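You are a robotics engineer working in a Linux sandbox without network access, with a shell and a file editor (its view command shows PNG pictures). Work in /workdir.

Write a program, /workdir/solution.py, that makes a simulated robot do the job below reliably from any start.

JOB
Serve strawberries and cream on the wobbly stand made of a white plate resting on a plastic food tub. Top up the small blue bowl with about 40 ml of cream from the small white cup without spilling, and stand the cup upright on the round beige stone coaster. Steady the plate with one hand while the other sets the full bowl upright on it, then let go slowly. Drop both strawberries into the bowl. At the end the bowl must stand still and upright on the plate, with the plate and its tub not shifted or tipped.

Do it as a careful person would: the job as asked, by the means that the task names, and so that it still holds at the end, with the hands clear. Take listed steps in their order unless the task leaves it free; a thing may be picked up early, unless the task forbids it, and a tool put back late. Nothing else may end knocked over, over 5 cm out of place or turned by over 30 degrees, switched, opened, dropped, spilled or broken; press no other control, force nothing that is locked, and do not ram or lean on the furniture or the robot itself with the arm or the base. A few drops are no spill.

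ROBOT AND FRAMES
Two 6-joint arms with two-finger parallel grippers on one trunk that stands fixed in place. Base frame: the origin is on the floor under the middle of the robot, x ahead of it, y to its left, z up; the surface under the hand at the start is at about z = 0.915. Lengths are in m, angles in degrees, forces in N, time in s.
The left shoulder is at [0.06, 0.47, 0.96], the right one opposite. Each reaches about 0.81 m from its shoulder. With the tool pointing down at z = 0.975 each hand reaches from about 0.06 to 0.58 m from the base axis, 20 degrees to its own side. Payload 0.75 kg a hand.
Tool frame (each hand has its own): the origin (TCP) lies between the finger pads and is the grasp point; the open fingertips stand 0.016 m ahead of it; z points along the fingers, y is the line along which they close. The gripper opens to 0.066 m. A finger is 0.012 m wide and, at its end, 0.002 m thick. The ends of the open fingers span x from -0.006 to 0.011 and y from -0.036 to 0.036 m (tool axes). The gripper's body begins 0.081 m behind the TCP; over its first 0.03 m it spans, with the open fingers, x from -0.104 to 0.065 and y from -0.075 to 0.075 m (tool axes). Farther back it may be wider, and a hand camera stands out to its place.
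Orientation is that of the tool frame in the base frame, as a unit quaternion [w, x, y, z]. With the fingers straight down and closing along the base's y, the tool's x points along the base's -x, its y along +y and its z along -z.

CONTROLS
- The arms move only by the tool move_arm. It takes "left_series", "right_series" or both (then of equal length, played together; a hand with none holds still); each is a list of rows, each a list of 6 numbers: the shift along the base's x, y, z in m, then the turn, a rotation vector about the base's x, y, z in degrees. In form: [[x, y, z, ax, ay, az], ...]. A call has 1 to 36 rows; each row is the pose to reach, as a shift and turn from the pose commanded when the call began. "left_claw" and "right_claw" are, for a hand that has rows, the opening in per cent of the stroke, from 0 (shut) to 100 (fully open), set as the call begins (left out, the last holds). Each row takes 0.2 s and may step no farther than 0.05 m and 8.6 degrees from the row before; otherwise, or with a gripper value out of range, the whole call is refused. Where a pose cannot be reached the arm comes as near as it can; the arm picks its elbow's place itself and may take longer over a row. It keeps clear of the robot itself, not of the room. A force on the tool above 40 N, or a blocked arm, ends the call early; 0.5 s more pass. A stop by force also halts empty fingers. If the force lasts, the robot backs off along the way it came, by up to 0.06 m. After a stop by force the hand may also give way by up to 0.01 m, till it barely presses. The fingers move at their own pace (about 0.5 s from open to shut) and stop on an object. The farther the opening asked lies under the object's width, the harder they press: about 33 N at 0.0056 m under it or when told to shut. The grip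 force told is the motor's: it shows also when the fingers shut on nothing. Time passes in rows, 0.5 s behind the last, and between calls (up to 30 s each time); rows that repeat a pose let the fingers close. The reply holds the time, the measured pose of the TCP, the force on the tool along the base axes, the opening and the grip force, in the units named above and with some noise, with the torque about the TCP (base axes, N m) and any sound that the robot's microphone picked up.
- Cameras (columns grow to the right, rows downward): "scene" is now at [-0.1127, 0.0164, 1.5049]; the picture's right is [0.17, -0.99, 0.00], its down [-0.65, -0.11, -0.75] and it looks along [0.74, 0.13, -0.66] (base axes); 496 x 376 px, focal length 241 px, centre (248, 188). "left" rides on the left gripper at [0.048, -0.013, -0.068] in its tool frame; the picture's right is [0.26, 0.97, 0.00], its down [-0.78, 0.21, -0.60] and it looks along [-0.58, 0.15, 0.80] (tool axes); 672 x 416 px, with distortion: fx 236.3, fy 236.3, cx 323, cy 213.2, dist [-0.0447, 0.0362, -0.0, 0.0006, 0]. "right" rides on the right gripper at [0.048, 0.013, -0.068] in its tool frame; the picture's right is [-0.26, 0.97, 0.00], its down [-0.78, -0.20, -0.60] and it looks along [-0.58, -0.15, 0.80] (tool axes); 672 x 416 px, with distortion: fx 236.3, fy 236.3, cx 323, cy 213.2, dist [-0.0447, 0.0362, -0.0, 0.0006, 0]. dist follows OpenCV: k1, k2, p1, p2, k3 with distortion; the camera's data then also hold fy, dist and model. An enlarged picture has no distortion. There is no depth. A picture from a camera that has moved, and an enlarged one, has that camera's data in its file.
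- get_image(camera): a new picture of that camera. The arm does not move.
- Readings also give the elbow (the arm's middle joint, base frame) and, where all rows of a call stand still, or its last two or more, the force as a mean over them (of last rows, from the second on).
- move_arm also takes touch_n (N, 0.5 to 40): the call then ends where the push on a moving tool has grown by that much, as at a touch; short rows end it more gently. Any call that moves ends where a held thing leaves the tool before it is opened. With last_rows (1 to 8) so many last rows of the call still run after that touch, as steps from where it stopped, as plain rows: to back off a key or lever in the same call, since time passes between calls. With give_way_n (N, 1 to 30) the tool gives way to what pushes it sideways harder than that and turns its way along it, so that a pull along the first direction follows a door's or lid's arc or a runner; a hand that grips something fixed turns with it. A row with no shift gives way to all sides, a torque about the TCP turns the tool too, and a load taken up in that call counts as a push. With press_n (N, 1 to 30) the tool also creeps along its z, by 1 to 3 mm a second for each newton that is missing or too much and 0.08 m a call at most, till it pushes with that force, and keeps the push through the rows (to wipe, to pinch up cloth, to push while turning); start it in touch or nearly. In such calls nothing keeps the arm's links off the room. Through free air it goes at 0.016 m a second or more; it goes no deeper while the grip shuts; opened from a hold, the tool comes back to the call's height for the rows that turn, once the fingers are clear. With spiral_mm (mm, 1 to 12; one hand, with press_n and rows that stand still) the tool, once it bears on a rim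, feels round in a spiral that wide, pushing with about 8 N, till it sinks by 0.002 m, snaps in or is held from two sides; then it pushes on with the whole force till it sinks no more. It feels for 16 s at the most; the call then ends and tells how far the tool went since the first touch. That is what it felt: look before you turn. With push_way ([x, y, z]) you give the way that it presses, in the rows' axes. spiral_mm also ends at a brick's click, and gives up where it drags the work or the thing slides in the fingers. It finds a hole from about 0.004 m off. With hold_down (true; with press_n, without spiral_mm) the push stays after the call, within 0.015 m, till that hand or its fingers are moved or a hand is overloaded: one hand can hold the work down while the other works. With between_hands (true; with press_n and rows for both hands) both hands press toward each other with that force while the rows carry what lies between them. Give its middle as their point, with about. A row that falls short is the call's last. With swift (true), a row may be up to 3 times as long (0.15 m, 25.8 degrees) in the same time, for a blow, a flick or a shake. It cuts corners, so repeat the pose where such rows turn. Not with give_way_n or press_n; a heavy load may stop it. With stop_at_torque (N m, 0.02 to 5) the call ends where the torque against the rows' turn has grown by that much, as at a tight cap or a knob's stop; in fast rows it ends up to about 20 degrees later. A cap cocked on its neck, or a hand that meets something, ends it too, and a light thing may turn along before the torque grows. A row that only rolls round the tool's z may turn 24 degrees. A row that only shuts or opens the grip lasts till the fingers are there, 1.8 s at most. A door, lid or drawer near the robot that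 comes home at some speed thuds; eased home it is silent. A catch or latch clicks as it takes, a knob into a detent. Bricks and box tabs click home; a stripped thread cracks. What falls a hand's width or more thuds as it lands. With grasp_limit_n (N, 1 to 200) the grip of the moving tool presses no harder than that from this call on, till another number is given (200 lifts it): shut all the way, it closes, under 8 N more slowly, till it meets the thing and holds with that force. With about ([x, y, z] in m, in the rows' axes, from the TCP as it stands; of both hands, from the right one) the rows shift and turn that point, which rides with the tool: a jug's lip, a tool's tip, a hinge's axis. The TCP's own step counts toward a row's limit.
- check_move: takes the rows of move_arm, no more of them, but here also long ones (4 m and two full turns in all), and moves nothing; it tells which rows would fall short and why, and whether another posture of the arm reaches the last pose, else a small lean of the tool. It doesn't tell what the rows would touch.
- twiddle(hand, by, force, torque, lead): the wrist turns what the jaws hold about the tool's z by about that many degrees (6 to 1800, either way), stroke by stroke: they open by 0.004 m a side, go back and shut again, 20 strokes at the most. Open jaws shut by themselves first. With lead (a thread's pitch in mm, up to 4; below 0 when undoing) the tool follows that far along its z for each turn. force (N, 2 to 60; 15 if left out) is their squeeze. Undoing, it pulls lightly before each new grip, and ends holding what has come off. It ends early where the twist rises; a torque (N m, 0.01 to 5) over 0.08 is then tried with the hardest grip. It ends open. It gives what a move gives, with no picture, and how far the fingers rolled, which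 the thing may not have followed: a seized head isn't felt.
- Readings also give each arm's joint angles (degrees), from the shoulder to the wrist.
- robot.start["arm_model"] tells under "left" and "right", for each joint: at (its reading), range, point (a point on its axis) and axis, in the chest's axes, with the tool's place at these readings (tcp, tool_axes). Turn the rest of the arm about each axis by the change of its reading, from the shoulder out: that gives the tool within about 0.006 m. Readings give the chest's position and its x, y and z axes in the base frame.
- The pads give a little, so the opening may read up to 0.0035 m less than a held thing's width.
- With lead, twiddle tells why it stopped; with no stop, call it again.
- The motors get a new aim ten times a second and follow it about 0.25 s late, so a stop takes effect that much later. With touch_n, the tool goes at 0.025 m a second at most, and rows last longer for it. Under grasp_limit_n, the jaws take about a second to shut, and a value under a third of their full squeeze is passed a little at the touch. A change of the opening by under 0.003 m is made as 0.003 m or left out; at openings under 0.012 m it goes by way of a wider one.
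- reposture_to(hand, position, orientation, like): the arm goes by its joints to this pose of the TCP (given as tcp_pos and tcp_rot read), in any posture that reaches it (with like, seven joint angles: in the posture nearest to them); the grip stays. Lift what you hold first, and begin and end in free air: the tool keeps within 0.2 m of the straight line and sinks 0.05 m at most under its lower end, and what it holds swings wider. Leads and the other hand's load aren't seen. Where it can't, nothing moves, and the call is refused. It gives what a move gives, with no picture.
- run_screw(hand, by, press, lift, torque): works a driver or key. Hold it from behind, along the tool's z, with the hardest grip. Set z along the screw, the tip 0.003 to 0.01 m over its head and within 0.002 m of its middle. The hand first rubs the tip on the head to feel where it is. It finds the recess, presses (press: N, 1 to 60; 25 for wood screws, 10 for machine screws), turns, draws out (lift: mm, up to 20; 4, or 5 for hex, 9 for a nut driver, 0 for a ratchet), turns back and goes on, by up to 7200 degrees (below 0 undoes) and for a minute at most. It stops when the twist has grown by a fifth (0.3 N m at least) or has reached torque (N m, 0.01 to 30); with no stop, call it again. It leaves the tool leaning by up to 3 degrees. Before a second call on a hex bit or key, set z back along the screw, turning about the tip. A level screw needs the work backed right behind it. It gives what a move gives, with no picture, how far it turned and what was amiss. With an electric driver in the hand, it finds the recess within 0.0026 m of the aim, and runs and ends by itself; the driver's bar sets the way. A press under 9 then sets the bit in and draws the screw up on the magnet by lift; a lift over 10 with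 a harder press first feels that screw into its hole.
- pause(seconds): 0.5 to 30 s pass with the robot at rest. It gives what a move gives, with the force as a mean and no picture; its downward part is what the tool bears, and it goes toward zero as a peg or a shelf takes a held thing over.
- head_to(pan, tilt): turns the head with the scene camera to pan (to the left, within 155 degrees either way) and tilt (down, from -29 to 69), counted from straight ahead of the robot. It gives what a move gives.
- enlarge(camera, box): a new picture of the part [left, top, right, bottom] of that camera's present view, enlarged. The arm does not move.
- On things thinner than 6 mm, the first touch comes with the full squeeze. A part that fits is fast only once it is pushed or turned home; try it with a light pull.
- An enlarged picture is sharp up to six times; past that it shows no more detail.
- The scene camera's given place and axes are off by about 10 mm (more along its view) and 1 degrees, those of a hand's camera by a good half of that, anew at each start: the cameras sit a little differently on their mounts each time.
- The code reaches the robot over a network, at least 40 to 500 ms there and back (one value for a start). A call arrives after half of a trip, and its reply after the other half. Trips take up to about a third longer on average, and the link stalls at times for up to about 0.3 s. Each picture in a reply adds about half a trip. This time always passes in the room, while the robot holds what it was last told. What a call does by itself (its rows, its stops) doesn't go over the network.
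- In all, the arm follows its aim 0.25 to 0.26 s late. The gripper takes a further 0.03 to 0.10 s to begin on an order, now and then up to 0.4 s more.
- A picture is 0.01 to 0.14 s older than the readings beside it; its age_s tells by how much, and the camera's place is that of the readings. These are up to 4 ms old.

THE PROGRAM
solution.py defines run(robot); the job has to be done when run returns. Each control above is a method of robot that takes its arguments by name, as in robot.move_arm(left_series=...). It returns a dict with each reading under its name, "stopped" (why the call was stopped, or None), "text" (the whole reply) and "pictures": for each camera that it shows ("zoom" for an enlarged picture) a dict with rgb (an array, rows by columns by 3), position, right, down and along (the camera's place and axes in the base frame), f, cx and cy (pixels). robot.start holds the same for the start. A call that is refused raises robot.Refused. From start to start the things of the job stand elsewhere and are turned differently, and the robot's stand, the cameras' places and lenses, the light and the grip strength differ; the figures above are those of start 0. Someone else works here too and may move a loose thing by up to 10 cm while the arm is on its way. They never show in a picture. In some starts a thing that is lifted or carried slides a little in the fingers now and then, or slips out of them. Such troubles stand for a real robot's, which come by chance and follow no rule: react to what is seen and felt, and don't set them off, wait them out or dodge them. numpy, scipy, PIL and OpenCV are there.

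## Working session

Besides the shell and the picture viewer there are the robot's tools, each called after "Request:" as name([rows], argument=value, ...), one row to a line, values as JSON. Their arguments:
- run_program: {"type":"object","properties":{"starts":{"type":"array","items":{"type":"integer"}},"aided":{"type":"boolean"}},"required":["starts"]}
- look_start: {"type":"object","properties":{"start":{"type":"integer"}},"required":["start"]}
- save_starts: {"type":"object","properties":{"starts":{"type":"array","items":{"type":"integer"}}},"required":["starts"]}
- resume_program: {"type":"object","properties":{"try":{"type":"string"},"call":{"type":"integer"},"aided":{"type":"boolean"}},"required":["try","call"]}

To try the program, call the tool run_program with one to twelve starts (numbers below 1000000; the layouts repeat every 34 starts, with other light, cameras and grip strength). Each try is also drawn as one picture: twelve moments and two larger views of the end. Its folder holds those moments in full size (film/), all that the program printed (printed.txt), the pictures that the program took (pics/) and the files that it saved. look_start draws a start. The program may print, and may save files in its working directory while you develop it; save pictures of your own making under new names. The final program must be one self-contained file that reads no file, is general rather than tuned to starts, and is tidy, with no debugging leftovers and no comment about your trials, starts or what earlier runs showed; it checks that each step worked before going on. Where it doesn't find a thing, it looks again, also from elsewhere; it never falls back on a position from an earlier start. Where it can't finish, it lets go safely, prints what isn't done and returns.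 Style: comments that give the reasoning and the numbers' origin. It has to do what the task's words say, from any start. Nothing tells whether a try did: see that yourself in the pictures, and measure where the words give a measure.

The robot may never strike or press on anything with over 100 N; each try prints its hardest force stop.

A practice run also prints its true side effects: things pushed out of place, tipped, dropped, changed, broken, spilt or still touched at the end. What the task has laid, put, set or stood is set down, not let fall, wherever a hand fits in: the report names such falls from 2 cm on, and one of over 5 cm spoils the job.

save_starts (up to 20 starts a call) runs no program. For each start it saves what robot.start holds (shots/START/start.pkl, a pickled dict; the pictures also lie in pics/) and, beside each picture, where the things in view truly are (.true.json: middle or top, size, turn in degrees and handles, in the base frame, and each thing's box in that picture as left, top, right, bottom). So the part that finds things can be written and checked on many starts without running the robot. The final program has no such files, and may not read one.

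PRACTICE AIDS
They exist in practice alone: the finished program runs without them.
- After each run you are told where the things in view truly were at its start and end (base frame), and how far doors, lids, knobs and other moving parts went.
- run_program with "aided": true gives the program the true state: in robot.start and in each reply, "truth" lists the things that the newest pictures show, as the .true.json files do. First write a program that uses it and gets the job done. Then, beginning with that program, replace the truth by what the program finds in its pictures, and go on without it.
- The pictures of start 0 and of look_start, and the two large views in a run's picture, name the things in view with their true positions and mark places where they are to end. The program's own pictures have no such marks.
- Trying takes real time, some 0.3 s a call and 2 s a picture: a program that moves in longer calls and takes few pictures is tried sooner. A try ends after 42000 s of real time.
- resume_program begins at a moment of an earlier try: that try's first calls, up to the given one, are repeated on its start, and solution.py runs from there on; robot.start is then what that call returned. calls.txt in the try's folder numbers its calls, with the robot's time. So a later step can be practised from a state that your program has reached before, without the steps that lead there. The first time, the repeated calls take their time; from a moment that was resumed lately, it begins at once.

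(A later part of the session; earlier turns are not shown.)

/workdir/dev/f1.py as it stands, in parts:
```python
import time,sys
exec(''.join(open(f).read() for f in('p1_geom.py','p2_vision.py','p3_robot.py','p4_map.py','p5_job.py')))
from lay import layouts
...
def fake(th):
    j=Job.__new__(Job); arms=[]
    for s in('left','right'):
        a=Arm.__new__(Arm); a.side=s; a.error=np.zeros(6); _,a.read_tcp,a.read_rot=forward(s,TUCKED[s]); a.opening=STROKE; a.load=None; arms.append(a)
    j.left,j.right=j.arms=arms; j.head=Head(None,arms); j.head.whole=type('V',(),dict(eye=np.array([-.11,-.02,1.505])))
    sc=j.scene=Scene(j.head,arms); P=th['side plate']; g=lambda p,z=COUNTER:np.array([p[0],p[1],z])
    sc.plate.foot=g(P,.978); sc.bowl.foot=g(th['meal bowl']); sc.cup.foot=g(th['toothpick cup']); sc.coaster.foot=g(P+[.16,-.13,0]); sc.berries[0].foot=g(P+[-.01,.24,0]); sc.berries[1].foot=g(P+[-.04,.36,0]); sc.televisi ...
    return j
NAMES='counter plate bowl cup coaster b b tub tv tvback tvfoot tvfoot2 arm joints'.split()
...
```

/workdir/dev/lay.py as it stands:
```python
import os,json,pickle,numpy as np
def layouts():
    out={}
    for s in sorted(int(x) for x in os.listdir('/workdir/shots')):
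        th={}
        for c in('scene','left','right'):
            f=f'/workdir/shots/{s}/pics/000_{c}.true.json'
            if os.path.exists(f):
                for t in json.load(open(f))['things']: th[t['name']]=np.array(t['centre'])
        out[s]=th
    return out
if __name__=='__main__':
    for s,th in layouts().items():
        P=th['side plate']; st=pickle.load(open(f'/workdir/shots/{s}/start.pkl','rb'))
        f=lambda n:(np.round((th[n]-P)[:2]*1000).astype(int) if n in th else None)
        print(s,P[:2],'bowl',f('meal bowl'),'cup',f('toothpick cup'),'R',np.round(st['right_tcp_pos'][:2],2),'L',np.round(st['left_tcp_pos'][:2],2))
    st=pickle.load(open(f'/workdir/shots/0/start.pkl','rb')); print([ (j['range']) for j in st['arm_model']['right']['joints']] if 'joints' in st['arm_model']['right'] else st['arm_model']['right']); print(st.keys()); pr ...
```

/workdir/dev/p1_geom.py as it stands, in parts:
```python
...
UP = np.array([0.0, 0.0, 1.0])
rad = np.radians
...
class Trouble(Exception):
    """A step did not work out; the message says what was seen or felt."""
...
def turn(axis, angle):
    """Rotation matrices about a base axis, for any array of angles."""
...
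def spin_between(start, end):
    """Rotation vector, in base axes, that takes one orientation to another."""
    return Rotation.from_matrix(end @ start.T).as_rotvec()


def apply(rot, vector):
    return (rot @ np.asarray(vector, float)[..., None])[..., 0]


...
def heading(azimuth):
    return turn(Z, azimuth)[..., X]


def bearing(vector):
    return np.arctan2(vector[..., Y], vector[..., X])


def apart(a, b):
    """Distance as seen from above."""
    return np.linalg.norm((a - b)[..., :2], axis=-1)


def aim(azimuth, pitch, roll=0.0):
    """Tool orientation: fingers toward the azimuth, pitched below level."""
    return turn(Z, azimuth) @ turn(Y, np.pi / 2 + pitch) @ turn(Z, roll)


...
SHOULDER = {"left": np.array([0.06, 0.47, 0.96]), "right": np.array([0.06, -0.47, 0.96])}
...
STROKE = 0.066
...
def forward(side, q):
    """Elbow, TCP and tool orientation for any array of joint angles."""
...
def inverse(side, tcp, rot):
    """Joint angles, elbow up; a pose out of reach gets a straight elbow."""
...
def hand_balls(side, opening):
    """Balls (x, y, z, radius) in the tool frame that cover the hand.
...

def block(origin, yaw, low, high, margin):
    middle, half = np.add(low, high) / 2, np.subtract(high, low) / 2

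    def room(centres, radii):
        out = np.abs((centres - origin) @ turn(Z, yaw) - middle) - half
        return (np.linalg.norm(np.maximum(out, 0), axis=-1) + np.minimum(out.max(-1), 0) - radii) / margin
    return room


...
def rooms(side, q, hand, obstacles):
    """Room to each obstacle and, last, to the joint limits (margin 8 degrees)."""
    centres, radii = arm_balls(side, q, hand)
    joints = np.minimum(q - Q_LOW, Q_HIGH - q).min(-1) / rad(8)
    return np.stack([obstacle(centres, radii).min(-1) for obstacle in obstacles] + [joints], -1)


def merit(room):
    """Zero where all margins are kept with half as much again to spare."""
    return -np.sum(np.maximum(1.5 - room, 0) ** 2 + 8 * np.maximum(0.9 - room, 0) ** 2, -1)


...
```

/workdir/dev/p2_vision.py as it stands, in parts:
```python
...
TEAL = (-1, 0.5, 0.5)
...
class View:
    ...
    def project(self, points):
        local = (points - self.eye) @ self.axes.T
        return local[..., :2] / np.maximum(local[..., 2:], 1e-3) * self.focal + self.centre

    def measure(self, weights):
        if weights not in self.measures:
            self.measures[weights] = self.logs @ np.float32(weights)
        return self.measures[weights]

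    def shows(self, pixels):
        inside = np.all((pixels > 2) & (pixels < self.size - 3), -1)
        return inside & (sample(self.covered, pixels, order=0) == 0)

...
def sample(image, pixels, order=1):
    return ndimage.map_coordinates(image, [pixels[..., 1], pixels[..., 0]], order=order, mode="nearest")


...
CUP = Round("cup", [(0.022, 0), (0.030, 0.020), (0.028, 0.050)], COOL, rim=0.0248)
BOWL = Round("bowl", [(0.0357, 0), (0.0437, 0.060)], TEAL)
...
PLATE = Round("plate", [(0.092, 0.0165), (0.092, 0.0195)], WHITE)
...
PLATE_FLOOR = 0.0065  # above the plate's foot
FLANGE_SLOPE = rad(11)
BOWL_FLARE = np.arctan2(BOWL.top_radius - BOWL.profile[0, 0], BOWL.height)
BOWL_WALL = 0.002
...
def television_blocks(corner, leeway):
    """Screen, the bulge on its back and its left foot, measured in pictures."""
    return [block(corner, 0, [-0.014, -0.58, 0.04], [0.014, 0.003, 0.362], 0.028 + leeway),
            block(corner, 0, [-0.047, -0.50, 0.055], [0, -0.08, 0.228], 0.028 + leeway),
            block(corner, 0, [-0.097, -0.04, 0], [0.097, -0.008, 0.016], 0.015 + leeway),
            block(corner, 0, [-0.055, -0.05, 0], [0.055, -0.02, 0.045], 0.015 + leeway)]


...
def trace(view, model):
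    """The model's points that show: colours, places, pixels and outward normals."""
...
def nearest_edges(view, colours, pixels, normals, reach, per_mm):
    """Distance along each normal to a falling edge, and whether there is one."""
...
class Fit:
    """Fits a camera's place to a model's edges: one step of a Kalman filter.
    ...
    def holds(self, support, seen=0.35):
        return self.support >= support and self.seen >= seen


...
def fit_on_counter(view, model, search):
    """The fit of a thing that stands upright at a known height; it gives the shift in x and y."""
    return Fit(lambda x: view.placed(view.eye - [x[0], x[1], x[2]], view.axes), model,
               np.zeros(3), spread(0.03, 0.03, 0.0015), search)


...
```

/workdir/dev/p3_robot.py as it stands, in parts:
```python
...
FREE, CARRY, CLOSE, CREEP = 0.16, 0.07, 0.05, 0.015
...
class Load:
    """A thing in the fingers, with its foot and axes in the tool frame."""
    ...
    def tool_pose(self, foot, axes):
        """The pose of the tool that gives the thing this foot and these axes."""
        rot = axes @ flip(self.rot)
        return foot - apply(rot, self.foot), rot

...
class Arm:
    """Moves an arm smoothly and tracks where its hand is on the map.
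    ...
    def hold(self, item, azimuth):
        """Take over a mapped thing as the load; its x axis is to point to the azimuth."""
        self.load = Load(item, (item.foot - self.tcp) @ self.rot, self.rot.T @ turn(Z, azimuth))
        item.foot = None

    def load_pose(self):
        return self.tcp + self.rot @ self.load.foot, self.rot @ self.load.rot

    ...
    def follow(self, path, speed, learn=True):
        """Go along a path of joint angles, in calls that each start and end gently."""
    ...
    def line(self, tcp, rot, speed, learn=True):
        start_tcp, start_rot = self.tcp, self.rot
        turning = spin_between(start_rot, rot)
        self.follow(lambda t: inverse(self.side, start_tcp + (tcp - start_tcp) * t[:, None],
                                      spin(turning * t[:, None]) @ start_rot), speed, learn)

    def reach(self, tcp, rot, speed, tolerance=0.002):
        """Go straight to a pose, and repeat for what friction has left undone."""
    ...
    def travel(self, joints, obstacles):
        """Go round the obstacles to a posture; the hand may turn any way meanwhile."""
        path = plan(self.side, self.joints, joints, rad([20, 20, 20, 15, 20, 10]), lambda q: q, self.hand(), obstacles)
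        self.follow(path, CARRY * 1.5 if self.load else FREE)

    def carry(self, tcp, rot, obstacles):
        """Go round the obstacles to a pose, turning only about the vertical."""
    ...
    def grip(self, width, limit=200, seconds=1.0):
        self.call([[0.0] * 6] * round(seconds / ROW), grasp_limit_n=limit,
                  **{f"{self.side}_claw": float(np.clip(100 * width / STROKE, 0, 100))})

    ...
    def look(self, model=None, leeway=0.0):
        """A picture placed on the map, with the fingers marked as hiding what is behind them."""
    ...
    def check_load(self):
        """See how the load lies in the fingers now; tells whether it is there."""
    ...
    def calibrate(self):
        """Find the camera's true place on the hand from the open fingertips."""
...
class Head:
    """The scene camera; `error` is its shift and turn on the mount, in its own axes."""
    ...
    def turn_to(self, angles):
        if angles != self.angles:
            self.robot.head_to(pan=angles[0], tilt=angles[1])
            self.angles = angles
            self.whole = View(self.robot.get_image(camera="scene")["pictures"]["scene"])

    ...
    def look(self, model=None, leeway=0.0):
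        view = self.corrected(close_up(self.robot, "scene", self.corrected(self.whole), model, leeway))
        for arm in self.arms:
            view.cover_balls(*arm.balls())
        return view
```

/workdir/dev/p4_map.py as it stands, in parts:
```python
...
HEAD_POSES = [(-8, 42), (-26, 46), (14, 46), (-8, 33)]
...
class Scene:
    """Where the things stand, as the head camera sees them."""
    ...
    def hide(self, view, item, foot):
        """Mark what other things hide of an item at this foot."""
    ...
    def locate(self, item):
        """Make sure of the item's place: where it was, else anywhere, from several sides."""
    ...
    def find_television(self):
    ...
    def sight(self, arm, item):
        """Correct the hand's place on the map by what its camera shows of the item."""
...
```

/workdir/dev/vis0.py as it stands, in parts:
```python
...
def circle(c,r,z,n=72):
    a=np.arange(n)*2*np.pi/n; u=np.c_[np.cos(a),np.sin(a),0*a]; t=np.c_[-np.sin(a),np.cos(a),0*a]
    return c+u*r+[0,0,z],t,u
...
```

```bash
cd /workdir/dev && python3 - <<'EOF'
s=open('p2_vision.py').read()
s=s.replace('''"""Screen, the bulge on its back and its left foot, measured in pictures."""''','''"""Screen, power button, the bulge on its back and its left foot, measured in pictures."""''')
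s=s.replace('''            block(corner, 0, [-0.047, -0.50''','''            block(corner, 0, [-0.008, 0, 0.08], [0.008, 0.012, 0.1], 0.028 + leeway),
            block(corner, 0, [-0.047, -0.50''').replace('block(corner, 0, ','block(corner, ')
open('p2_vision.py','w').write(s)
s=open('p1_geom.py').read()
s=s.replace('def block(origin, yaw, low, high, margin):','def block(origin, low, high, margin):').replace('np.abs((centres - origin) @ turn(Z, yaw) - middle)','np.abs(centres - origin - middle)')
open('p1_geom.py','w').write(s)
EOF
cat > p5_job.py <<'EOF'


# --------------------------------------------------------------------- job

AZIMUTHS = rad(np.arange(-180, 180, 7.5))
PAD = np.array([0.0035, 0, 0.008])  # middle of the fingers' last 16 mm, in the tool frame
CUP_GRIP = 0.033  # TCP above the cup's foot: the pads then lie on its belly
RIM_OPENING = 0.024  # leaves 10 mm on either side of the bowl's wall
PORTION = 40e-6  # cubic metres of cream
# Folded in front of the shoulder and turned outward, an arm leaves the head's view free.
TUCKED = {"left": rad([20, -37, 106, 0, 111, 0]), "right": rad([-20, -37, 106, 0, 111, 0])}


def way_in(tcp, rot, distances):
    """Poses on the straight way along the fingers to a pose, on a new last axis."""
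    return tcp[..., None, :] - np.array(distances)[:, None] * rot[..., None, :, Z], rot[..., None, :, :]


def rate(side, poses, hand, obstacles):
    """Merit of each option: by the least room over its poses, and a little by its wrist's twist."""
    joints = inverse(side, *poses)
    twist = np.sum(joints[..., [3, 5]] ** 2, -1).max(-1)
    return merit(rooms(side, joints, hand, obstacles).min(-2)) - 0.03 * twist


def best(merits):
    return np.unravel_index(np.argmax(merits), merits.shape)


def around(spot, distance):
    """A spot, and six more at a distance round it; each with a small cost for being off."""
    offsets = np.vstack([np.zeros(3), heading(np.arange(6) * np.pi / 3)])
    return spot + distance * offsets, 0.3 * np.linalg.norm(offsets, axis=1)


def pouring_pose(load, bowl, azimuth, twist, tilt):
    """The cup's lip just short of the bowl's middle, its lowest point 10 mm over the rim.

    It pours toward the azimuth, while the fingers point by the twist beside that.
    """
    axes = turn(Z, azimuth) @ turn(Y, tilt)
    foot_radius = CUP.profile[0, 0]
    hanging = np.maximum(CUP.height * np.cos(tilt) - (CUP.top_radius - foot_radius) * np.sin(tilt), 0.012)
    lip = bowl.top - 0.005 * heading(azimuth) + UP * (0.010 + hanging)[..., None]
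    return load.tool_pose(lip - apply(axes, [CUP.top_radius, 0, CUP.height]), axes @ turn(Z, twist))


def rim_pinch(bowl, pitch, side, depth):
    """The bowl pinched by its left (side 1) or right wall, the fingertips this deep under the rim."""
    rot = turn(X, -side * BOWL_FLARE) @ aim(0, pitch)
    height = BOWL.height - depth + 0.010  # the tips end 10 mm under the pads' middle
    tcp = np.array([0, side * (Gauge.radius(height) + BOWL_WALL / 2), height]) - rot @ PAD
    return Load(bowl, -tcp @ rot, rot.T)


class Gauge:
    """Measures the cream added to the bowl by its level on the far wall, seen from the head."""

    HEIGHTS = np.arange(0.006, 0.058, 0.00025)

    def __init__(self, scene):
        self.scene = scene
        self.first = self.levels()
        if np.sum(~np.isnan(self.first)) < 8:
            raise Trouble("the cream's level in the bowl does not show")
        self.level = np.nanmedian(self.first)

    @staticmethod
    def radius(height):
        return BOWL.profile[0, 0] - BOWL_WALL + height * np.tan(BOWL_FLARE)

    def levels(self):
        """Height of the cream's edge along the far wall; nan where it is hidden."""
        bowl = self.scene.bowl
        view = self.scene.head.look(bowl.model, 0.006)
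        self.scene.hide(view, bowl, bowl.foot)
        fit = fit_on_counter(view, bowl.model, 0.004 * view.focal / view.depth(bowl.foot))
        angles = bearing(bowl.foot - view.eye) + rad(np.linspace(-66, 66, 45))
        levels = np.full(len(angles), np.nan)
        if not fit.holds(0.6, 0.3):
            return levels
        wall = heading(angles)[:, None] * self.radius(self.HEIGHTS)[:, None] + UP * self.HEIGHTS[:, None]
        pixels = fit.view_of(fit.mean).project(bowl.foot + wall)
        teal = np.minimum(sample(view.measure(TEAL), pixels), 0.6)
        rough, fine = (ndimage.gaussian_filter1d(teal, sigma, order=1) for sigma in (8, 2))
        for k, peak in enumerate(rough.argmax(1)):
            near = slice(max(peak - 8, 0), peak + 9)
            if rough[k, peak] > 0.007 and view.shows(pixels[k, near.start:]).all():
                levels[k] = np.average(self.HEIGHTS[near], weights=np.maximum(fine[k, near], 1e-6) ** 2)
        return levels

    def added(self):
        """The volume added since the first look, or None if the level is hidden."""
        rises = self.levels() - self.first
        if np.sum(~np.isnan(rises)) < 8:
            return None
        rise = np.nanmedian(rises)
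        self.level = np.nanmedian(self.first) + rise
        return np.pi * self.radius(self.level - rise / 2) ** 2 * rise


class Job:
    def __init__(self, robot):
        self.robot = robot
        self.left, self.right = self.arms = Arm(robot, "left"), Arm(robot, "right")
        self.head = Head(robot, self.arms)
        self.scene = Scene(self.head, self.arms)
        self.gauge = None
        self.added = 0.0

    # Pieces that several steps use

    def tuck_blind(self, arm):
        """Draw the hand straight back to the shoulder, which needs no map; then turn aside."""
        start, goal = arm.joints, TUCKED[arm.side]
        folded = np.array([start[0], *goal[1:5], start[5]])
        arm.follow(lambda t: start + (folded - start) * t[:, None], FREE)
        arm.follow(lambda t: folded + (goal - folded) * t[:, None], FREE)

    def tuck(self, arm):
        arm.travel(TUCKED[arm.side], self.scene.obstacles(arm, leeway=0.01))

    def introduce(self, arm, item):
        """From well above an item, find the hand's camera and then the hand itself on the map."""
        obstacles = self.scene.obstacles(arm, leeway=0.03)
        rots = aim(AZIMUTHS[:, None], rad([65, 75, 85]))
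        poses = way_in(item.top, rots, [0.15])
        joints = inverse(arm.side, *poses)[best(rate(arm.side, poses, arm.hand(), obstacles))][0]
        arm.grip(STROKE, seconds=0.4)
        arm.travel(joints, obstacles)
        arm.calibrate()
        self.scene.sight(arm, item)

    def approach(self, arm, item, tcp, rot, distances):
        """Come in along the fingers, with a look at the item from each distance."""
        stops = way_in(tcp, rot, distances)[0]
        arm.travel(inverse(arm.side, stops[0], rot), self.scene.obstacles(arm, leeway=0.005))
        self.scene.sight(arm, item)
        for stop in stops[1:]:
            arm.reach(stop, rot, CLOSE, 0.003)
            self.scene.sight(arm, item)
        if np.linalg.norm(arm.tcp - stops[-1]) > 0.002:
            arm.reach(stops[-1], rot, CLOSE, 0.0015)
            self.scene.sight(arm, item)
        arm.reach(tcp, rot, CLOSE, 0.0015)

    def touch_down(self, arm, tcp, rot):
        """Lower by small steps till the hand stops following: friction hides the force of a touch."""
        for height in np.arange(0.004, -0.016, -0.002):
            arm.line(tcp + UP * height, rot, CREEP, learn=False)
            if arm.tcp[Z] - tcp[Z] - height > 0.0035:
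                return
        raise Trouble(f"the {arm.load.item.name} finds no support")

    def rate_places(self, load, spots, opening, target):
        """Merit of standing the load on each spot, turned to each azimuth, and drawing back."""
        arm = self.right
        poses = way_in(*load.tool_pose(spots[:, None], turn(Z, AZIMUTHS)), [0, 0.03, 0.06])
        return rate(arm.side, poses, hand_balls(arm.side, opening), self.scene.obstacles(arm, target))

    def set_down(self, target, spot, azimuth, over):
        """Carry the right hand's load to a spot on the target, and lower it till it stands."""
        arm, axes = self.right, turn(Z, azimuth)
        arm.carry(*arm.load.tool_pose(spot + UP * over, axes), self.scene.obstacles(arm))
        arm.check_load()
        for height in (0.025, 0.008):
            self.scene.sight(arm, target)
            arm.reach(*arm.load.tool_pose(spot + UP * height, axes), CLOSE)
        self.touch_down(arm, *arm.load.tool_pose(spot, axes))
        item = arm.load.item
        item.level = spot[Z]
        item.foot = np.append(arm.load_pose()[0][:2], item.level)
        arm.load = None

    # The cup

    def choose_pour(self, load):
        """Merit, azimuth and twist of the best way to pour."""
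        arm, twists = self.right, rad([0, -15, 15, -30, 30])
        poses = pouring_pose(load, self.scene.bowl, AZIMUTHS[:, None, None], twists[:, None], rad([0, 25, 45, 68]))
        merits = rate(arm.side, poses, hand_balls(arm.side, 2 * CUP.radius), self.scene.obstacles(arm))
        merits -= 2 * twists ** 2
        return merits.max(), AZIMUTHS[best(merits)[0]], twists[best(merits)[1]]

    def choose_cup_grasp(self):
        """The cup keeps its pitch in the hand, so that must suit taking, pouring and setting down."""
        arm, scene, options = self.right, self.scene, []
        spots, costs = around(scene.coaster.top, 0.011)
        for pitch in rad([36, 39, 42, 46, 50, 55, 62]):
            load = Load(scene.cup, -UP * CUP_GRIP @ aim(0, pitch), aim(0, pitch).T)
            take = rate(arm.side, way_in(*load.tool_pose(scene.cup.foot, turn(Z, AZIMUTHS)), [0, 0.04, 0.09]),
                        hand_balls(arm.side, STROKE), scene.obstacles(arm, scene.cup))
            put = self.rate_places(load, spots, STROKE, scene.coaster) - costs[:, None]
            options.append((take.max() + self.choose_pour(load)[0] + put.max(), AZIMUTHS[take.argmax()], pitch))
        return max(options)[1:]

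    def take_cup(self):
        arm, cup = self.right, self.scene.cup
        azimuth, pitch = self.choose_cup_grasp()
        arm.grip(STROKE, seconds=0.4)
        self.approach(arm, cup, cup.foot + UP * CUP_GRIP, aim(azimuth, pitch), [0.09, 0.055, 0.03])
        arm.grip(0, limit=30, seconds=1.6)
        if not 0.050 < arm.opening < 0.063:
            raise Trouble("the fingers did not close on the cup")
        arm.hold(cup, azimuth)
        arm.check_load()
        foot, _ = arm.load_pose()
        arm.reach(*arm.load.tool_pose(foot + UP * 0.04, turn(Z, azimuth)), CLOSE, 0.004)
        if not arm.check_load():
            raise Trouble("the cup is not in the hand")

    def pour(self):
        arm, scene = self.right, self.scene
        _, azimuth, twist = self.choose_pour(arm.load)

        def pose(tilt, lift=0.0):
            tcp, rot = pouring_pose(arm.load, scene.bowl, azimuth, twist, np.asarray(tilt))
            return tcp + UP * lift, rot

        def tip(start, end, speed):
            arm.follow(lambda t: inverse(arm.side, *pose(start + (end - start) * t)), speed)

        arm.carry(*pose(0.0, 0.02), scene.obstacles(arm))
        arm.check_load()
        for _ in range(2):
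            scene.sight(arm, scene.bowl)
            arm.reach(*pose(0.0), CLOSE)
        tilt, most = 0.0, rad(14)
        while self.added < PORTION - 1.5e-6 and most < rad(95):
            most += rad(np.clip((PORTION - self.added) / 3e-6, 1, 9))
            tip(tilt, most, CLOSE)
            tilt = most
            self.robot.pause(seconds=2.0)
            added = self.gauge.added()
            if added is None:
                tilt -= rad(10)
                tip(most, tilt, CARRY)
                arm.line(*pose(tilt, 0.06), CARRY)
                added = self.gauge.added()
                arm.reach(*pose(tilt), CARRY, 0.003)
            if added is None:
                raise Trouble("the cream's level in the bowl is hidden")
            self.added = added
        tip(tilt, 0.0, CARRY)
        arm.reach(*pose(0.0, 0.02), CLOSE, 0.005)

    def stand_cup(self):
        arm, scene = self.right, self.scene
        spots, costs = around(scene.coaster.top, 0.011)
        spot, azimuth = best(self.rate_places(arm.load, spots, STROKE, scene.coaster) - costs[:, None])
        self.set_down(scene.coaster, spots[spot], AZIMUTHS[azimuth], 0.06)
        arm.grip(STROKE)
        scene.sight(arm, scene.cup)
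        arm.line(arm.tcp - 0.07 * arm.rot[:, Z], arm.rot, CLOSE)

    # The plate and the bowl

    def choose_plate_pinch(self):
        """The fingers lie flat on the flange, the camera above it; they may come in slantwise."""
        arm, plate = self.left, self.scene.plate
        slants = rad([0, -15, 15, -30, 30])
        rots = turn(Z, AZIMUTHS[:, None]) @ turn(Y, FLANGE_SLOPE) @ turn(Z, slants) @ aim(0, 0, -np.pi / 2)
        tcps = plate.foot + UP * 0.0168 - 0.086 * heading(AZIMUTHS[:, None]) - rots @ PAD
        merits = rate(arm.side, way_in(tcps, rots, [0, 0.025, 0.05]), hand_balls(arm.side, 0.02),
                      self.scene.obstacles(arm, plate)) - slants ** 2
        return tcps[best(merits)], rots[best(merits)]

    def steady_plate(self):
        arm, plate = self.left, self.scene.plate
        tcp, rot = self.choose_plate_pinch()
        arm.grip(0.04, seconds=0.4)
        above = tcp - 0.05 * rot[:, Z] + UP * 0.05
        arm.travel(inverse(arm.side, above, rot), self.scene.obstacles(arm, leeway=0.005))
        self.scene.sight(arm, plate)
        for distance in (0.05, 0.028):
            arm.reach(tcp - distance * rot[:, Z], rot, CLOSE)
            self.scene.sight(arm, plate)
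        arm.grip(0.018, seconds=0.6)
        arm.reach(tcp, rot, CLOSE, 0.001)
        self.scene.sight(arm, plate)
        arm.reach(tcp, rot, CREEP, 0.001)
        arm.grip(0.002, seconds=1.6)

    def release_plate(self):
        arm = self.left
        for width in (0.012, 0.018):
            arm.grip(width, seconds=0.8)
        arm.line(arm.tcp - 0.04 * arm.rot[:, Z], arm.rot, CREEP * 2)
        arm.line(arm.tcp + UP * 0.06, arm.rot, CARRY)

    def clear_of_plate(self):
        """Where the bowl can rise past the plate's rim."""
        bowl, plate = self.scene.bowl, self.scene.plate
        missing = PLATE.radius + BOWL.radius + 0.025 - apart(bowl.foot, plate.foot)
        return bowl.foot + max(missing, 0) * heading(bearing(bowl.foot - plate.foot))

    def choose_bowl_grasp(self):
        arm, scene, options = self.right, self.scene, []
        depth = np.clip(BOWL.height - self.gauge.level - 0.002, 0.014, 0.022)
        hand, obstacles = hand_balls(arm.side, RIM_OPENING), scene.obstacles(arm, scene.bowl)
        raised = self.clear_of_plate() + UP * np.array([0.01, 0.11])[:, None]
        for side in (-1, 1):
            for pitch in rad([50, 60, 70, 80, 90]):
                load = rim_pinch(scene.bowl, pitch, side, depth)
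                take = rate(arm.side, way_in(*load.tool_pose(scene.bowl.foot, turn(Z, AZIMUTHS)), [0, 0.04, 0.08]),
                            hand, obstacles)
                take += rate(arm.side, load.tool_pose(raised, turn(Z, AZIMUTHS[:, None])), hand, obstacles)
                put = self.rate_places(load, scene.plate.foot[None] + UP * PLATE_FLOOR, RIM_OPENING, scene.plate)
                options.append((take.max() + put.max(), AZIMUTHS[take.argmax()], load))
        return max(options, key=lambda option: option[0])[1:]

    def take_bowl(self):
        arm, bowl = self.right, self.scene.bowl
        azimuth, load = self.choose_bowl_grasp()
        axes, clear = turn(Z, azimuth), self.clear_of_plate()
        arm.grip(RIM_OPENING, seconds=0.4)
        self.approach(arm, bowl, *load.tool_pose(bowl.foot, axes), [0.08, 0.05, 0.025])
        arm.grip(0, seconds=1.2)
        start = bowl.foot
        arm.hold(bowl, azimuth)
        arm.check_load()
        arm.reach(*arm.load.tool_pose(start + UP * 0.008, axes), CREEP, 0.003)
        if not arm.check_load():
            raise Trouble("the bowl is not in the hand")
        arm.reach(*arm.load.tool_pose(clear + UP * 0.010, axes), CLOSE, 0.004)
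        arm.reach(*arm.load.tool_pose(clear + UP * 0.115, axes), CLOSE, 0.006)

    def serve_bowl(self):
        arm, plate = self.right, self.scene.plate
        spot = plate.foot + UP * PLATE_FLOOR
        azimuth = AZIMUTHS[self.rate_places(arm.load, spot[None], RIM_OPENING, plate).argmax()]
        self.set_down(plate, spot, azimuth, 0.045)
        for width in (0.012, 0.018, RIM_OPENING):
            arm.grip(width, seconds=0.8)
        arm.line(arm.tcp - 0.03 * arm.rot[:, Z], arm.rot, CREEP)
        arm.line(arm.tcp - 0.04 * arm.rot[:, Z], arm.rot, CLOSE)

    # The strawberries

    def choose_berry_grasp(self, berry):
        arm = self.left
        pitches = rad([50, 60, 70, 80, 90])
        rots = aim(AZIMUTHS[:, None], pitches)
        tcps = berry.foot + UP * 0.013 - rots @ PAD  # where it is widest
        merits = rate(arm.side, way_in(tcps, rots, [0, 0.045, 0.09]), hand_balls(arm.side, 0.052),
                      self.scene.obstacles(arm, berry)) - 0.5 * (pitches - rad(70)) ** 2
        return tcps[best(merits)], rots[best(merits)]

    def take_berry(self, berry):
        arm = self.left
        tcp, rot = self.choose_berry_grasp(berry)
        arm.grip(0.052, seconds=0.4)
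        self.approach(arm, berry, tcp, rot, [0.09, 0.045])
        arm.grip(0, limit=4, seconds=2.4)
        if not 0.018 < arm.opening < 0.042:
            raise Trouble("the fingers did not close on the strawberry")
        arm.hold(berry, 0.0)
        arm.line(tcp + UP * 0.06, rot, CARRY)

    def choose_drop(self):
        """A pose with the pads just over the bowl's mouth: as low and as central as the arm's reach allows."""
        arm, bowl = self.left, self.scene.bowl
        spots, costs = around(bowl.top, 0.012)
        heights = np.array([0.014, 0.024, 0.036])
        rots = aim(AZIMUTHS[:, None, None], rad([8, 16, 25, 35, 50, 65])[:, None], rad([0, -90, 90]))
        tcps = (spots[:, None] + UP * heights[:, None])[:, :, None, None, None] - rots @ PAD
        merits = rate(arm.side, (tcps[..., None, :], rots[..., None, :, :]), hand_balls(arm.side, 0.045),
                      self.scene.obstacles(arm, bowl))
        choice = best(merits - (costs[:, None] + 30 * heights)[..., None, None, None])
        return tcps[choice], rots[choice[2:]]

    def drop_berry(self):
        arm, scene = self.left, self.scene
        tcp, rot = self.choose_drop()
        arm.travel(inverse(arm.side, tcp + UP * 0.04, rot), scene.obstacles(arm, leeway=0.005))
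        for height in (0.015, 0):
            scene.sight(arm, scene.bowl)
            arm.reach(tcp + UP * height, rot, CLOSE, 0.003)
        arm.load = None
        arm.grip(0.045, limit=4)
        arm.line(tcp + UP * 0.04, rot, CARRY)

    def survey(self):
        for arm in self.arms:
            self.tuck_blind(arm)
        for item in self.scene.items:
            self.scene.locate(item)
        self.scene.find_television()
        self.head.turn_to(HEAD_POSES[0])


def run(robot):
    job = Job(robot)
    job.survey()
    job.gauge = Gauge(job.scene)
    job.introduce(job.right, job.scene.plate)
    job.take_cup()
    job.pour()
    job.stand_cup()
    job.introduce(job.left, min(job.scene.berries, key=lambda b: apart(b.foot, SHOULDER["left"])))
    job.steady_plate()
    job.take_bowl()
    job.serve_bowl()
    job.tuck(job.right)
    job.release_plate()
    for berry in job.scene.berries:
        job.take_berry(berry)
        job.drop_berry()
    job.tuck(job.left)
EOF
python3 - <<'EOF'
s=open('/workdir/dev/f1.py').read().split("NAMES=")[0]
s+='''NAMES='counter plate bowl cup coaster b b tub tv button tvback tvfoot tvfoot2 arm joints'.split()
def worst(side,poses,hand,obs,names=NAMES):
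    r=rooms(side,inverse(side,*poses),hand,obs).min(-2); return f'{names[r.argmin()]}:{r.min():.1f}'
D=lambda a:f'{np.degrees(a):.0f}'
def azp(rot): return D(bearing(rot[:,Z]))+'/'+D(-np.arcsin(rot[Z,Z]))
if __name__=='__main__':
  for s,th in layouts().items():
    j=fake(th); sc=j.scene; t=time.time(); az,p=j.choose_cup_grasp(); h=hand_balls('right',STROKE); lv=aim(0,p).T; ld=Load(sc.cup,lv@(-UP*CUP_GRIP),lv)
    m,ap,tw=j.choose_pour(ld); spots,costs=around(sc.coaster.top,.011); k,a=best(j.rate_places(ld,spots,STROKE,sc.coaster)-costs[:,None])
    o=f'{s:2d} cup {D(az)}/{D(p)} '+worst('right',way_in(sc.cup.foot+UP*CUP_GRIP,aim(az,p),[0,.04,.09]),h,sc.obstacles(j.right,sc.cup))
    o+=f' pour {D(ap)},{D(tw)} '+worst('right',pouring_pose(ld,sc.bowl,ap,tw,rad([0,25,45,65])),h,sc.obstacles(j.right))
    o+=f' put {D(AZIMUTHS[a])},{k} '+worst('right',way_in(spots[k]+UP*CUP_GRIP,aim(AZIMUTHS[a],p),[0,.03,.06]),h,sc.obstacles(j.right,sc.coaster))
    sc.cup.foot=spots[k]; j.gauge=type('G',(),dict(level=.038))
    tcp,rot=j.choose_plate_pinch(); o+=f' | plate {azp(rot)} '+worst('left',way_in(tcp,rot,[0,.025,.05]),hand_balls('left',.02),sc.obstacles(j.left,sc.plate)); j.left.read_tcp,j.left.read_rot=tcp,rot
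    az,ld=j.choose_bowl_grasp(); tcp,rot=ld.tool_pose(sc.bowl.foot,turn(Z,az)); h=hand_balls('right',RIM_OPENING)
    o+=f' | bowl {D(az)} {azp(rot)} s{np.sign(ld.foot[1]):.0f} '+worst('right',way_in(tcp,rot,[0,.04,.08]),h,sc.obstacles(j.right,sc.bowl))
    spot=sc.plate.foot+UP*PLATE_FLOOR; a=AZIMUTHS[j.rate_places(ld,spot[None],RIM_OPENING,sc.plate).argmax()]; o+=f' put {D(a)} '+worst('right',way_in(*ld.tool_pose(spot,turn(Z,a)),[0,.03,.06]),h,sc.obstacles(j.right,sc.plate))
    sc.bowl.foot=spot
    if s in (0,2,4,6,8,10):
      for b in sc.berries:
        tcp,rot=j.choose_berry_grasp(b); o+=f' | b {azp(rot)} '+worst('left',way_in(tcp,rot,[0,.045,.09]),hand_balls('left',.052),sc.obstacles(j.left,b))
      tcp,rot=j.choose_drop(); o+=f' drop {azp(rot)} {(tcp+rot@PAD-sc.bowl.top)*1000} {np.degrees(inverse("left",tcp,rot)).round()} '+worst('left',way_in(tcp,rot,[0]),hand_balls('left',.045),sc.obstacles(j.left,sc.bowl))
    print(o,f'{time.time()-t:.1f}s')
'''
open('/workdir/dev/f1.py','w').write(s)
EOF
python3 f1.py
```

```text
 0 cup -53/39 bowl:0.9 pour -7,-15 tv:0.5 put 22,0 tv:1.3 | plate -120/11 counter:1.7 | bowl 7 -12/69 s-1 tv:1.5 put 68 joints:2.1 | b -30/70 b:1.9 | b -15/70 b:1.9 drop -52/65 [ 0.  0. 14.] [-53.  29.  50.   0.  76.  -0.] bowl:3.5 3.1s
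 2 cup -60/42 tv:0.9 pour 7,0 tv:1.4 put 7,1 plate:1.1 | plate -120/11 counter:1.7 | bowl 45 32/59 s-1 bowl:1.5 put 60 arm:2.3 | b -38/70 b:1.9 | b -23/70 b:1.9 drop -53/50 [ 0.  0. 14.] [-56.  27.  60.   3.  54.  -5.] bowl:2.8 2.3s
 3 cup -53/46 cup:1.2 pour 0,0 tv:1.5 put 0,1 plate:1.3 | plate -120/11 counter:1.7 | bowl 53 40/59 s-1 bowl:1.5 put 60 arm:2.3 1.1s
 4 cup -60/42 tvfoot:1.1 pour 22,-15 tv:1.3 put 22,0 plate:1.5 | plate -97/11 joints:1.5 | bowl 30 10/69 s-1 bowl:2.0 put 45 joints:1.5 | b -38/70 b:1.9 | b -23/70 b:1.9 drop -53/35 [ 0.  0. 14.] [-51.  45.  35.  -2.  45.   2.] joints:1.9 2.4s
 5 cup -45/42 cup:1.2 pour -38,0 tv:1.3 put 0,1 plate:0.9 | plate -97/11 joints:1.5 | bowl 30 10/69 s-1 bowl:2.0 put 45 joints:1.5 1.1s
 6 cup -45/50 cup:1.2 pour 22,0 joints:1.9 put 22,0 cup:1.6 | plate -68/11 joints:1.4 | bowl 7 27/69 s1 tv:1.8 put 22 arm:3.0 | b -45/70 b:1.9 | b -38/70 b:1.9 drop -45/8 [-6.  10.4 14. ] [-59.  59.  26.  47.  19. -48.] joints:0.7 2.6s
 7 cup -38/42 cup:1.2 pour -7,0 tv:1.6 put 22,0 plate:1.5 | plate -97/11 joints:1.5 | bowl 38 18/69 s-1 bowl:2.0 put 45 joints:1.5 1.2s
 8 cup -68/46 tv:1.0 pour 15,0 tv:1.5 put 0,1 plate:1.3 | plate -112/11 counter:1.7 | bowl 45 8/77 s-1 plate:1.6 put 53 arm:2.1 | b -45/70 b:1.9 | b -30/70 b:1.9 drop -60/50 [ 0.  0. 14.] [-57.  40.  37.  -2.  63.   3.] joints:2.2 2.6s
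 9 cup -68/46 cup:1.2 pour 22,0 tv:1.8 put 22,0 plate:1.6 | plate -97/11 joints:1.5 | bowl 38 18/69 s-1 bowl:2.0 put 45 joints:1.5 1.0s
10 cup -45/42 cup:1.2 pour 38,0 joints:1.4 put 22,0 plate:1.5 | plate -112/11 counter:1.7 | bowl 30 43/59 s1 bowl:1.5 put 38 arm:2.7 | b -38/70 b:1.9 | b -23/70 b:1.9 drop -53/50 [ 0.  0. 14.] [-52.  35.  45.  -1.  59.   1.] bowl:2.8 2.3s
11 cup -45/46 cup:1.2 pour 30,0 joints:2.0 put 22,0 plate:1.6 | plate -97/11 joints:1.5 | bowl 15 28/59 s1 bowl:1.5 put 30 arm:2.8 1.0s
12 cup -53/42 cup:1.2 pour 22,0 joints:2.0 put 22,0 bowl:1.1 | plate -120/11 counter:1.7 | bowl 53 40/59 s-1 bowl:1.5 put 60 arm:2.3 1.0s
13 cup -53/46 cup:1.2 pour 7,0 tv:1.5 put 22,0 cup:1.6 | plate -97/11 joints:1.5 | bowl 38 18/69 s-1 bowl:2.0 put 45 joints:1.5 1.0s
14 cup -38/42 cup:1.2 pour 0,-30 tv:0.9 put 22,0 joints:1.2 | plate -120/11 counter:1.7 | bowl 15 -22/77 s-1 tv:1.5 put 75 joints:2.0 1.0s
15 cup -45/42 cup:1.2 pour 45,0 joints:1.6 put 22,0 tv:1.3 | plate -120/11 counter:1.7 | bowl 60 47/59 s-1 bowl:1.5 put 60 arm:2.3 1.0s
16 cup -38/50 cup:1.2 pour 38,0 joints:1.9 put 15,0 plate:1.4 | plate -120/11 counter:1.7 | bowl 68 55/59 s-1 bowl:1.5 put 60 arm:2.3 1.0s
17 cup -53/55 cup:1.2 pour -38,0 tv:1.3 put 22,0 cup:1.5 | plate -97/11 joints:1.5 | bowl 38 25/59 s-1 bowl:1.5 put 45 arm:1.9 1.0s
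18 cup -45/46 cup:1.2 pour 7,-15 tv:1.5 put 22,0 joints:1.5 | plate -112/11 counter:1.7 | bowl 38 1/77 s-1 bowl:2.3 put 53 arm:2.1 0.9s
19 cup -45/39 cup:1.2 pour 30,0 bowl:2.3 put 22,0 tv:1.3 | plate -120/11 counter:1.7 | bowl 60 47/59 s-1 bowl:1.5 put 60 arm:2.3 1.0s
22 cup -53/46 cup:1.2 pour 30,0 joints:2.0 put 22,0 plate:1.6 | plate -97/11 joints:1.5 | bowl 45 25/69 s-1 bowl:2.0 put 45 joints:1.5 1.0s
23 cup -53/46 cup:1.2 pour -7,-15 tv:0.8 put 22,0 joints:1.5 | plate -112/11 counter:1.7 | bowl 38 1/77 s-1 tv:1.6 put 53 arm:2.1 0.9s
25 cup -60/39 tv:0.8 pour 60,0 joints:1.7 put 7,6 plate:1.0 | plate -112/11 counter:1.7 | bowl 38 50/59 s1 bowl:1.5 put 38 arm:2.7 0.9s
26 cup -30/46 cup:1.2 pour 30,-15 tv:1.4 put 22,0 plate:1.6 | plate -112/11 counter:1.7 | bowl 45 25/69 s-1 bowl:2.0 put 53 joints:1.8 1.0s
28 cup -30/46 cup:1.2 pour 22,0 tv:1.6 put 22,0 plate:1.6 | plate -97/11 joints:1.5 | bowl 38 18/69 s-1 bowl:2.0 put 45 joints:1.5 1.1s
29 cup -53/42 tv:1.0 pour 30,0 tv:1.5 put 0,1 plate:0.9 | plate -120/11 counter:1.7 | bowl 53 40/59 s-1 bowl:1.5 put 60 arm:2.3 1.1s
30 cup -68/36 tv:0.5 pour -15,-15 tv:0.7 put 15,6 plate:1.4 | plate -120/11 counter:1.7 | bowl 15 -5/69 s-1 tv:1.5 put 68 joints:2.1 1.1s
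31 cup -38/50 cup:1.2 pour 38,-15 tv:1.5 put 15,0 cup:1.4 | plate -120/11 counter:1.7 | bowl 60 40/69 s-1 bowl:2.0 put 68 joints:2.1 1.1s
32 cup -53/39 tv:1.1 pour 30,0 joints:2.2 put 22,0 tv:1.3 | plate -120/11 counter:1.7 | bowl 60 47/59 s-1 bowl:1.5 put 60 arm:2.3 1.0s
33 cup -68/42 tv:0.3 pour 30,0 joints:1.7 put 22,1 bowl:0.9 | plate -120/11 counter:1.7 | bowl 53 40/59 s-1 plate:1.5 put 60 arm:2.3 1.1s
34 cup -53/39 bowl:0.9 pour -7,-15 tv:0.5 put 22,0 tv:1.3 | plate -120/11 counter:1.7 | bowl 7 -12/69 s-1 tv:1.5 put 68 joints:2.1 1.0s
35 cup -53/39 tv:0.9 pour 68,0 joints:2.1 put 22,0 tv:1.3 | plate -120/11 counter:1.7 | bowl 68 55/59 s-1 bowl:1.5 put 60 arm:2.3 1.0s
```

```bash
cd /workdir/dev && cat > wrap.py <<'EOF'


# ======================= DEV ONLY =======================
import sys, time, pickle, traceback
np.set_printoptions(precision=1, suppress=True, linewidth=220)
_S = dict(n=0, t=0.0, truth={}, calls=0)
_LOG = open('log.txt', 'w')
def log(*a):
    print(f"[{_S['t']:6.1f} c{_S['calls']}]", *a, file=_LOG, flush=True)
def _overlay(fit, label):
    v = fit.view_of(fit.mean); im = np.ascontiguousarray(v.rgb.copy()); m = v.covered > 0
    im[m] = (im[m] * 0.7).astype(np.uint8) + np.uint8([0, 0, 60])
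    c, p, px0, n = trace(fit.view_of(fit.prior), fit.model)
    for u in px0[::3]:
        if np.all(np.abs(u) < 5000): cv2.circle(im, tuple(int(round(x)) for x in u), 1, (255, 255, 0), -1)
    c, p, px, n = trace(v, fit.model)
    if len(p):
        per = 1e-3 * v.focal / np.median(v.depth(p)); fine = max(1.5, .6 * per); d, f = nearest_edges(v, c, px, n, fine, per); good = f & (np.abs(d) < .7 * fine)
        for u, g in zip(px, good):
            if np.all(np.abs(u) < 5000): cv2.circle(im, tuple(int(round(x)) for x in u), 1, (0, 255, 0) if g else (255, 0, 255), -1)
    cv2.putText(im, f'{label} {fit.support:.2f} {fit.seen:.2f}', (5, im.shape[0] - 8), 0, .6, (255, 255, 0), 2)
    return im
_fit_init = Fit.__init__
def _fit(self, view_of, model, mean, cov, search):
    _fit_init(self, view_of, model, mean, cov, search)
    f = sys._getframe(1)
    if f.f_code.co_name == 'fit_on_counter': f = f.f_back
    it = f.f_locals.get('item'); label = f.f_code.co_name + ('_' + it.name[:5] if it is not None else '')
    _S['n'] += 1
    cv2.imwrite(f"f{_S['n']:03d}_{label}.jpg", _overlay(self, label)[..., ::-1], [1, 88])
    x = self.mean
    log(f"  f{_S['n']:03d} {label} sup {self.support:.2f} seen {self.seen:.2f} d", x[:3] * 1000, np.degrees(x[3:6]) if len(x) > 3 else '')
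Fit.__init__ = _fit
def _wrap(cls, name, after=None, before=None):
    old = getattr(cls, name)
    def new(self, *a, **k):
        if before: before(self, a)
        try:
            r = old(self, *a, **k)
        except Trouble as e:
            log('TROUBLE in', name, e); raise
        if after: after(self, a, r)
        return r
    setattr(cls, name, new)
def _ang(r): return np.degrees([bearing(r[:, Z]), -np.arcsin(np.clip(r[Z, Z], -1, 1))]).round()
for _n in [n for n, f in vars(Job).items() if callable(f) and not n.startswith(('_', 'choose', 'rate', 'clear'))]:
    _wrap(Job, _n, before=lambda s, a, n=_n: log('==', n, *[getattr(x, 'name', getattr(x, 'side', '')) for x in a]))
_wrap(Arm, 'line', after=lambda s, a, r: log(f'    line {s.side[0]} to', a[0] * 1000, _ang(a[1]), 'miss', (s.tcp - a[0]) * 1000, np.degrees(spin_between(a[1], s.rot))))
_wrap(Arm, 'travel', after=lambda s, a, r: log(f'    travel {s.side[0]} q', np.degrees(a[0]).round(), 'miss', (s.tcp - forward(s.side, a[0])[1]) * 1000, 'lead', np.degrees(s.lead).round(1).tolist()))
_wrap(Arm, 'grip', after=lambda s, a, r: log(f'    grip {s.side[0]}', a, '->', s.opening, _S['last'][s.side + '_grasp_force']))
_wrap(Scene, 'sight', after=lambda s, a, r: log(f'    {a[0].side[0]} error', a[0].error[:3] * 1000, np.degrees(a[0].error[3:]), 'tcp', a[0].tcp * 1000))
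_wrap(Arm, 'check_load', after=lambda s, a, r: s.load and log('    load', r, s.load.foot * 1000, 'foot', s.load_pose()[0] * 1000, 'axis', np.degrees(s.load_pose()[1][:2, Z])))
_wrap(Gauge, 'added', after=lambda s, a, r: log('    gauge', None if r is None else round(r * 1e6, 1), 'level', round(s.level * 1000, 2)))
_wrap(Gauge, 'levels', after=lambda s, a, r: log('    levels', int(np.sum(~np.isnan(r))), (r * 1000)[::3]))
def _near(foot, key):
    c = [np.array(v) for k, v in _S['truth'].items() if key in k[0]]
    return (foot - min(c, key=lambda p: apart(p, foot)))[:2] * 1000 if c and foot is not None else ''
_wrap(Scene, 'locate', after=lambda s, a, r: log('    located', a[0].name, None if a[0].foot is None else a[0].foot * 1000, 'vs truth', _near(a[0].foot, a[0].name)))
_wrap(Scene, 'find_television', after=lambda s, a, r: log('    tv', None if s.television is None else (s.television - s.plate.foot)[:2] * 1000, 'head', s.head.error[:3] * 1000, np.degrees(s.head.error[3:])))
class _Robot:
    def __init__(self, robot):
        self._r = robot; self.start = robot.start; self.Refused = robot.Refused; self._note(robot.start)
    def _note(self, r):
        _S['t'] = r.get('time', _S['t'])
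        if 'left_grasp_force' in r: _S['last'] = r
        seen = {}
        for t in r.get('truth') or []:
            k = (t['name'], seen.get(t['name'], 0)); seen[t['name']] = k[1] + 1
            old = _S['truth'].get(k); _S['truth'][k] = t['centre']
            if old is not None and 'strawberry' not in k[0] and (np.abs(np.subtract(old, t['centre'])).max() > 0.0006 or _S.get(k) != t.get('tilt')): log('      truth', k[0], np.array(t['centre']) * 1000, 'tilt', t.get('tilt'))
            _S[k] = t.get('tilt')
        if r.get('stopped'): log('STOPPED', r['stopped'])
        for line in r.get('text', '').split('\n'):
            if 'sound' in line.lower() or 'thud' in line.lower(): log('SOUND', line)
    def __getattr__(self, name):
        def call(*a, **k):
            r = getattr(self._r, name)(*a, **k); _S['calls'] += 1; self._note(r); return r
        return call
_run = run
def run(robot):
    t = time.time()
    try:
        _run(_Robot(robot))
    except Exception:
        log(traceback.format_exc()); print(traceback.format_exc()[-600:])
    log('real time', round(time.time() - t), 'cpu', round(time.process_time()))
EOF
cat > build.sh <<'EOF'
#!/bin/bash
# build.sh [final]
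cd /workdir/dev
if [ "$1" = final ]; then cat p[1-5]_*.py > ../solution.py; else cat p[1-5]_*.py wrap.py > ../solution.py; fi
python3 -m py_compile ../solution.py && wc -l ../solution.py; rm -rf ../__pycache__
EOF
chmod +x build.sh && ./build.sh
```

```text
1512 ../solution.py
```

Request:
run_program(starts=[16], aided=true)

```text
start 16: the program ran to its end; ended at 2 s after 2 calls; force stops 0; side effects: none; picture: runs/008_start16/film.png
truly, at the start (base frame, m): toothpick cup middle [0.581, -0.221, 0.94], turned 24.0 degrees; meal bowl middle [0.302, -0.12, 0.945], turned 88.0 degrees; sandstone coaster middle [0.57, -0.12, 0.918], turned 90.0 degrees; side plate middle [0.41, 0.01, 0.988], turned 90.0 degrees; hulled strawberry middle [0.37, 0.37, 0.933], turned 90.0 degrees; hulled strawberry middle [0.4, 0.25, 0.933], turned 90.0 degrees; bread roll middle [0.448, 0.58, 0.962]; lid middle [0.41, 0.01, 0.973], turned 90.0 degrees; food tub middle [0.41, 0.01, 0.945], turned 90.0 degrees; crossword book middle [0.45, 0.585, 0.921], turned 78.0 degrees; coupon book middle [0.455, 0.615, 0.937], turned 74.0 degrees
truly, at the end (base frame, m): toothpick cup middle [0.581, -0.221, 0.94], turned 24.0 degrees; meal bowl middle [0.302, -0.12, 0.945], turned 88.0 degrees; sandstone coaster middle [0.57, -0.12, 0.918], turned 90.0 degrees; side plate middle [0.41, 0.01, 0.988], turned 90.0 degrees; hulled strawberry middle [0.37, 0.37, 0.933], turned 90.0 degrees; hulled strawberry middle [0.4, 0.25, 0.933], turned 90.0 degrees; bread roll middle [0.448, 0.58, 0.962]; lid middle [0.41, 0.01, 0.973], turned 90.0 degrees; food tub middle [0.41, 0.01, 0.945], turned 90.0 degrees; crossword book middle [0.45, 0.585, 0.921], turned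 78.0 degrees; coupon book middle [0.455, 0.615, 0.937], turned 74.0 degrees
) * t[:, None], FREE)
    ~~~~~~~~~~^^^^^^^^^^^^^^^^^^^^^^^^^^^^^^^^^^^^^^^^^^^^^^^^^^^^^^^
  File "solution.py", line 767, in follow
    turned = np.linalg.norm(spin_between(rot[:-1], rot[1:]), axis=1)
                            ~~~~~~~~~~~~^^^^^^^^^^^^^^^^^^^
  File "solution.py", line 48, in spin_between
    return Rotation.from_matrix(end @ start.T).as_rotvec()
                                ~~~~^~~~~~~~~
ValueError: operands could not be broadcast together with remapped shapes [original->remapped]: (40,3,3)->(40,newaxis,newaxis) (3,3,40)->(3,newaxis,newaxis)  and requested shape (3,40)
```

```bash
cd /workdir/dev && sed -i 's/Rotation.from_matrix(end @ start.T).as_rotvec()/Rotation.from_matrix(end @ flip(start)).as_rotvec()/' p1_geom.py && ./build.sh
```

```text
1512 ../solution.py
```

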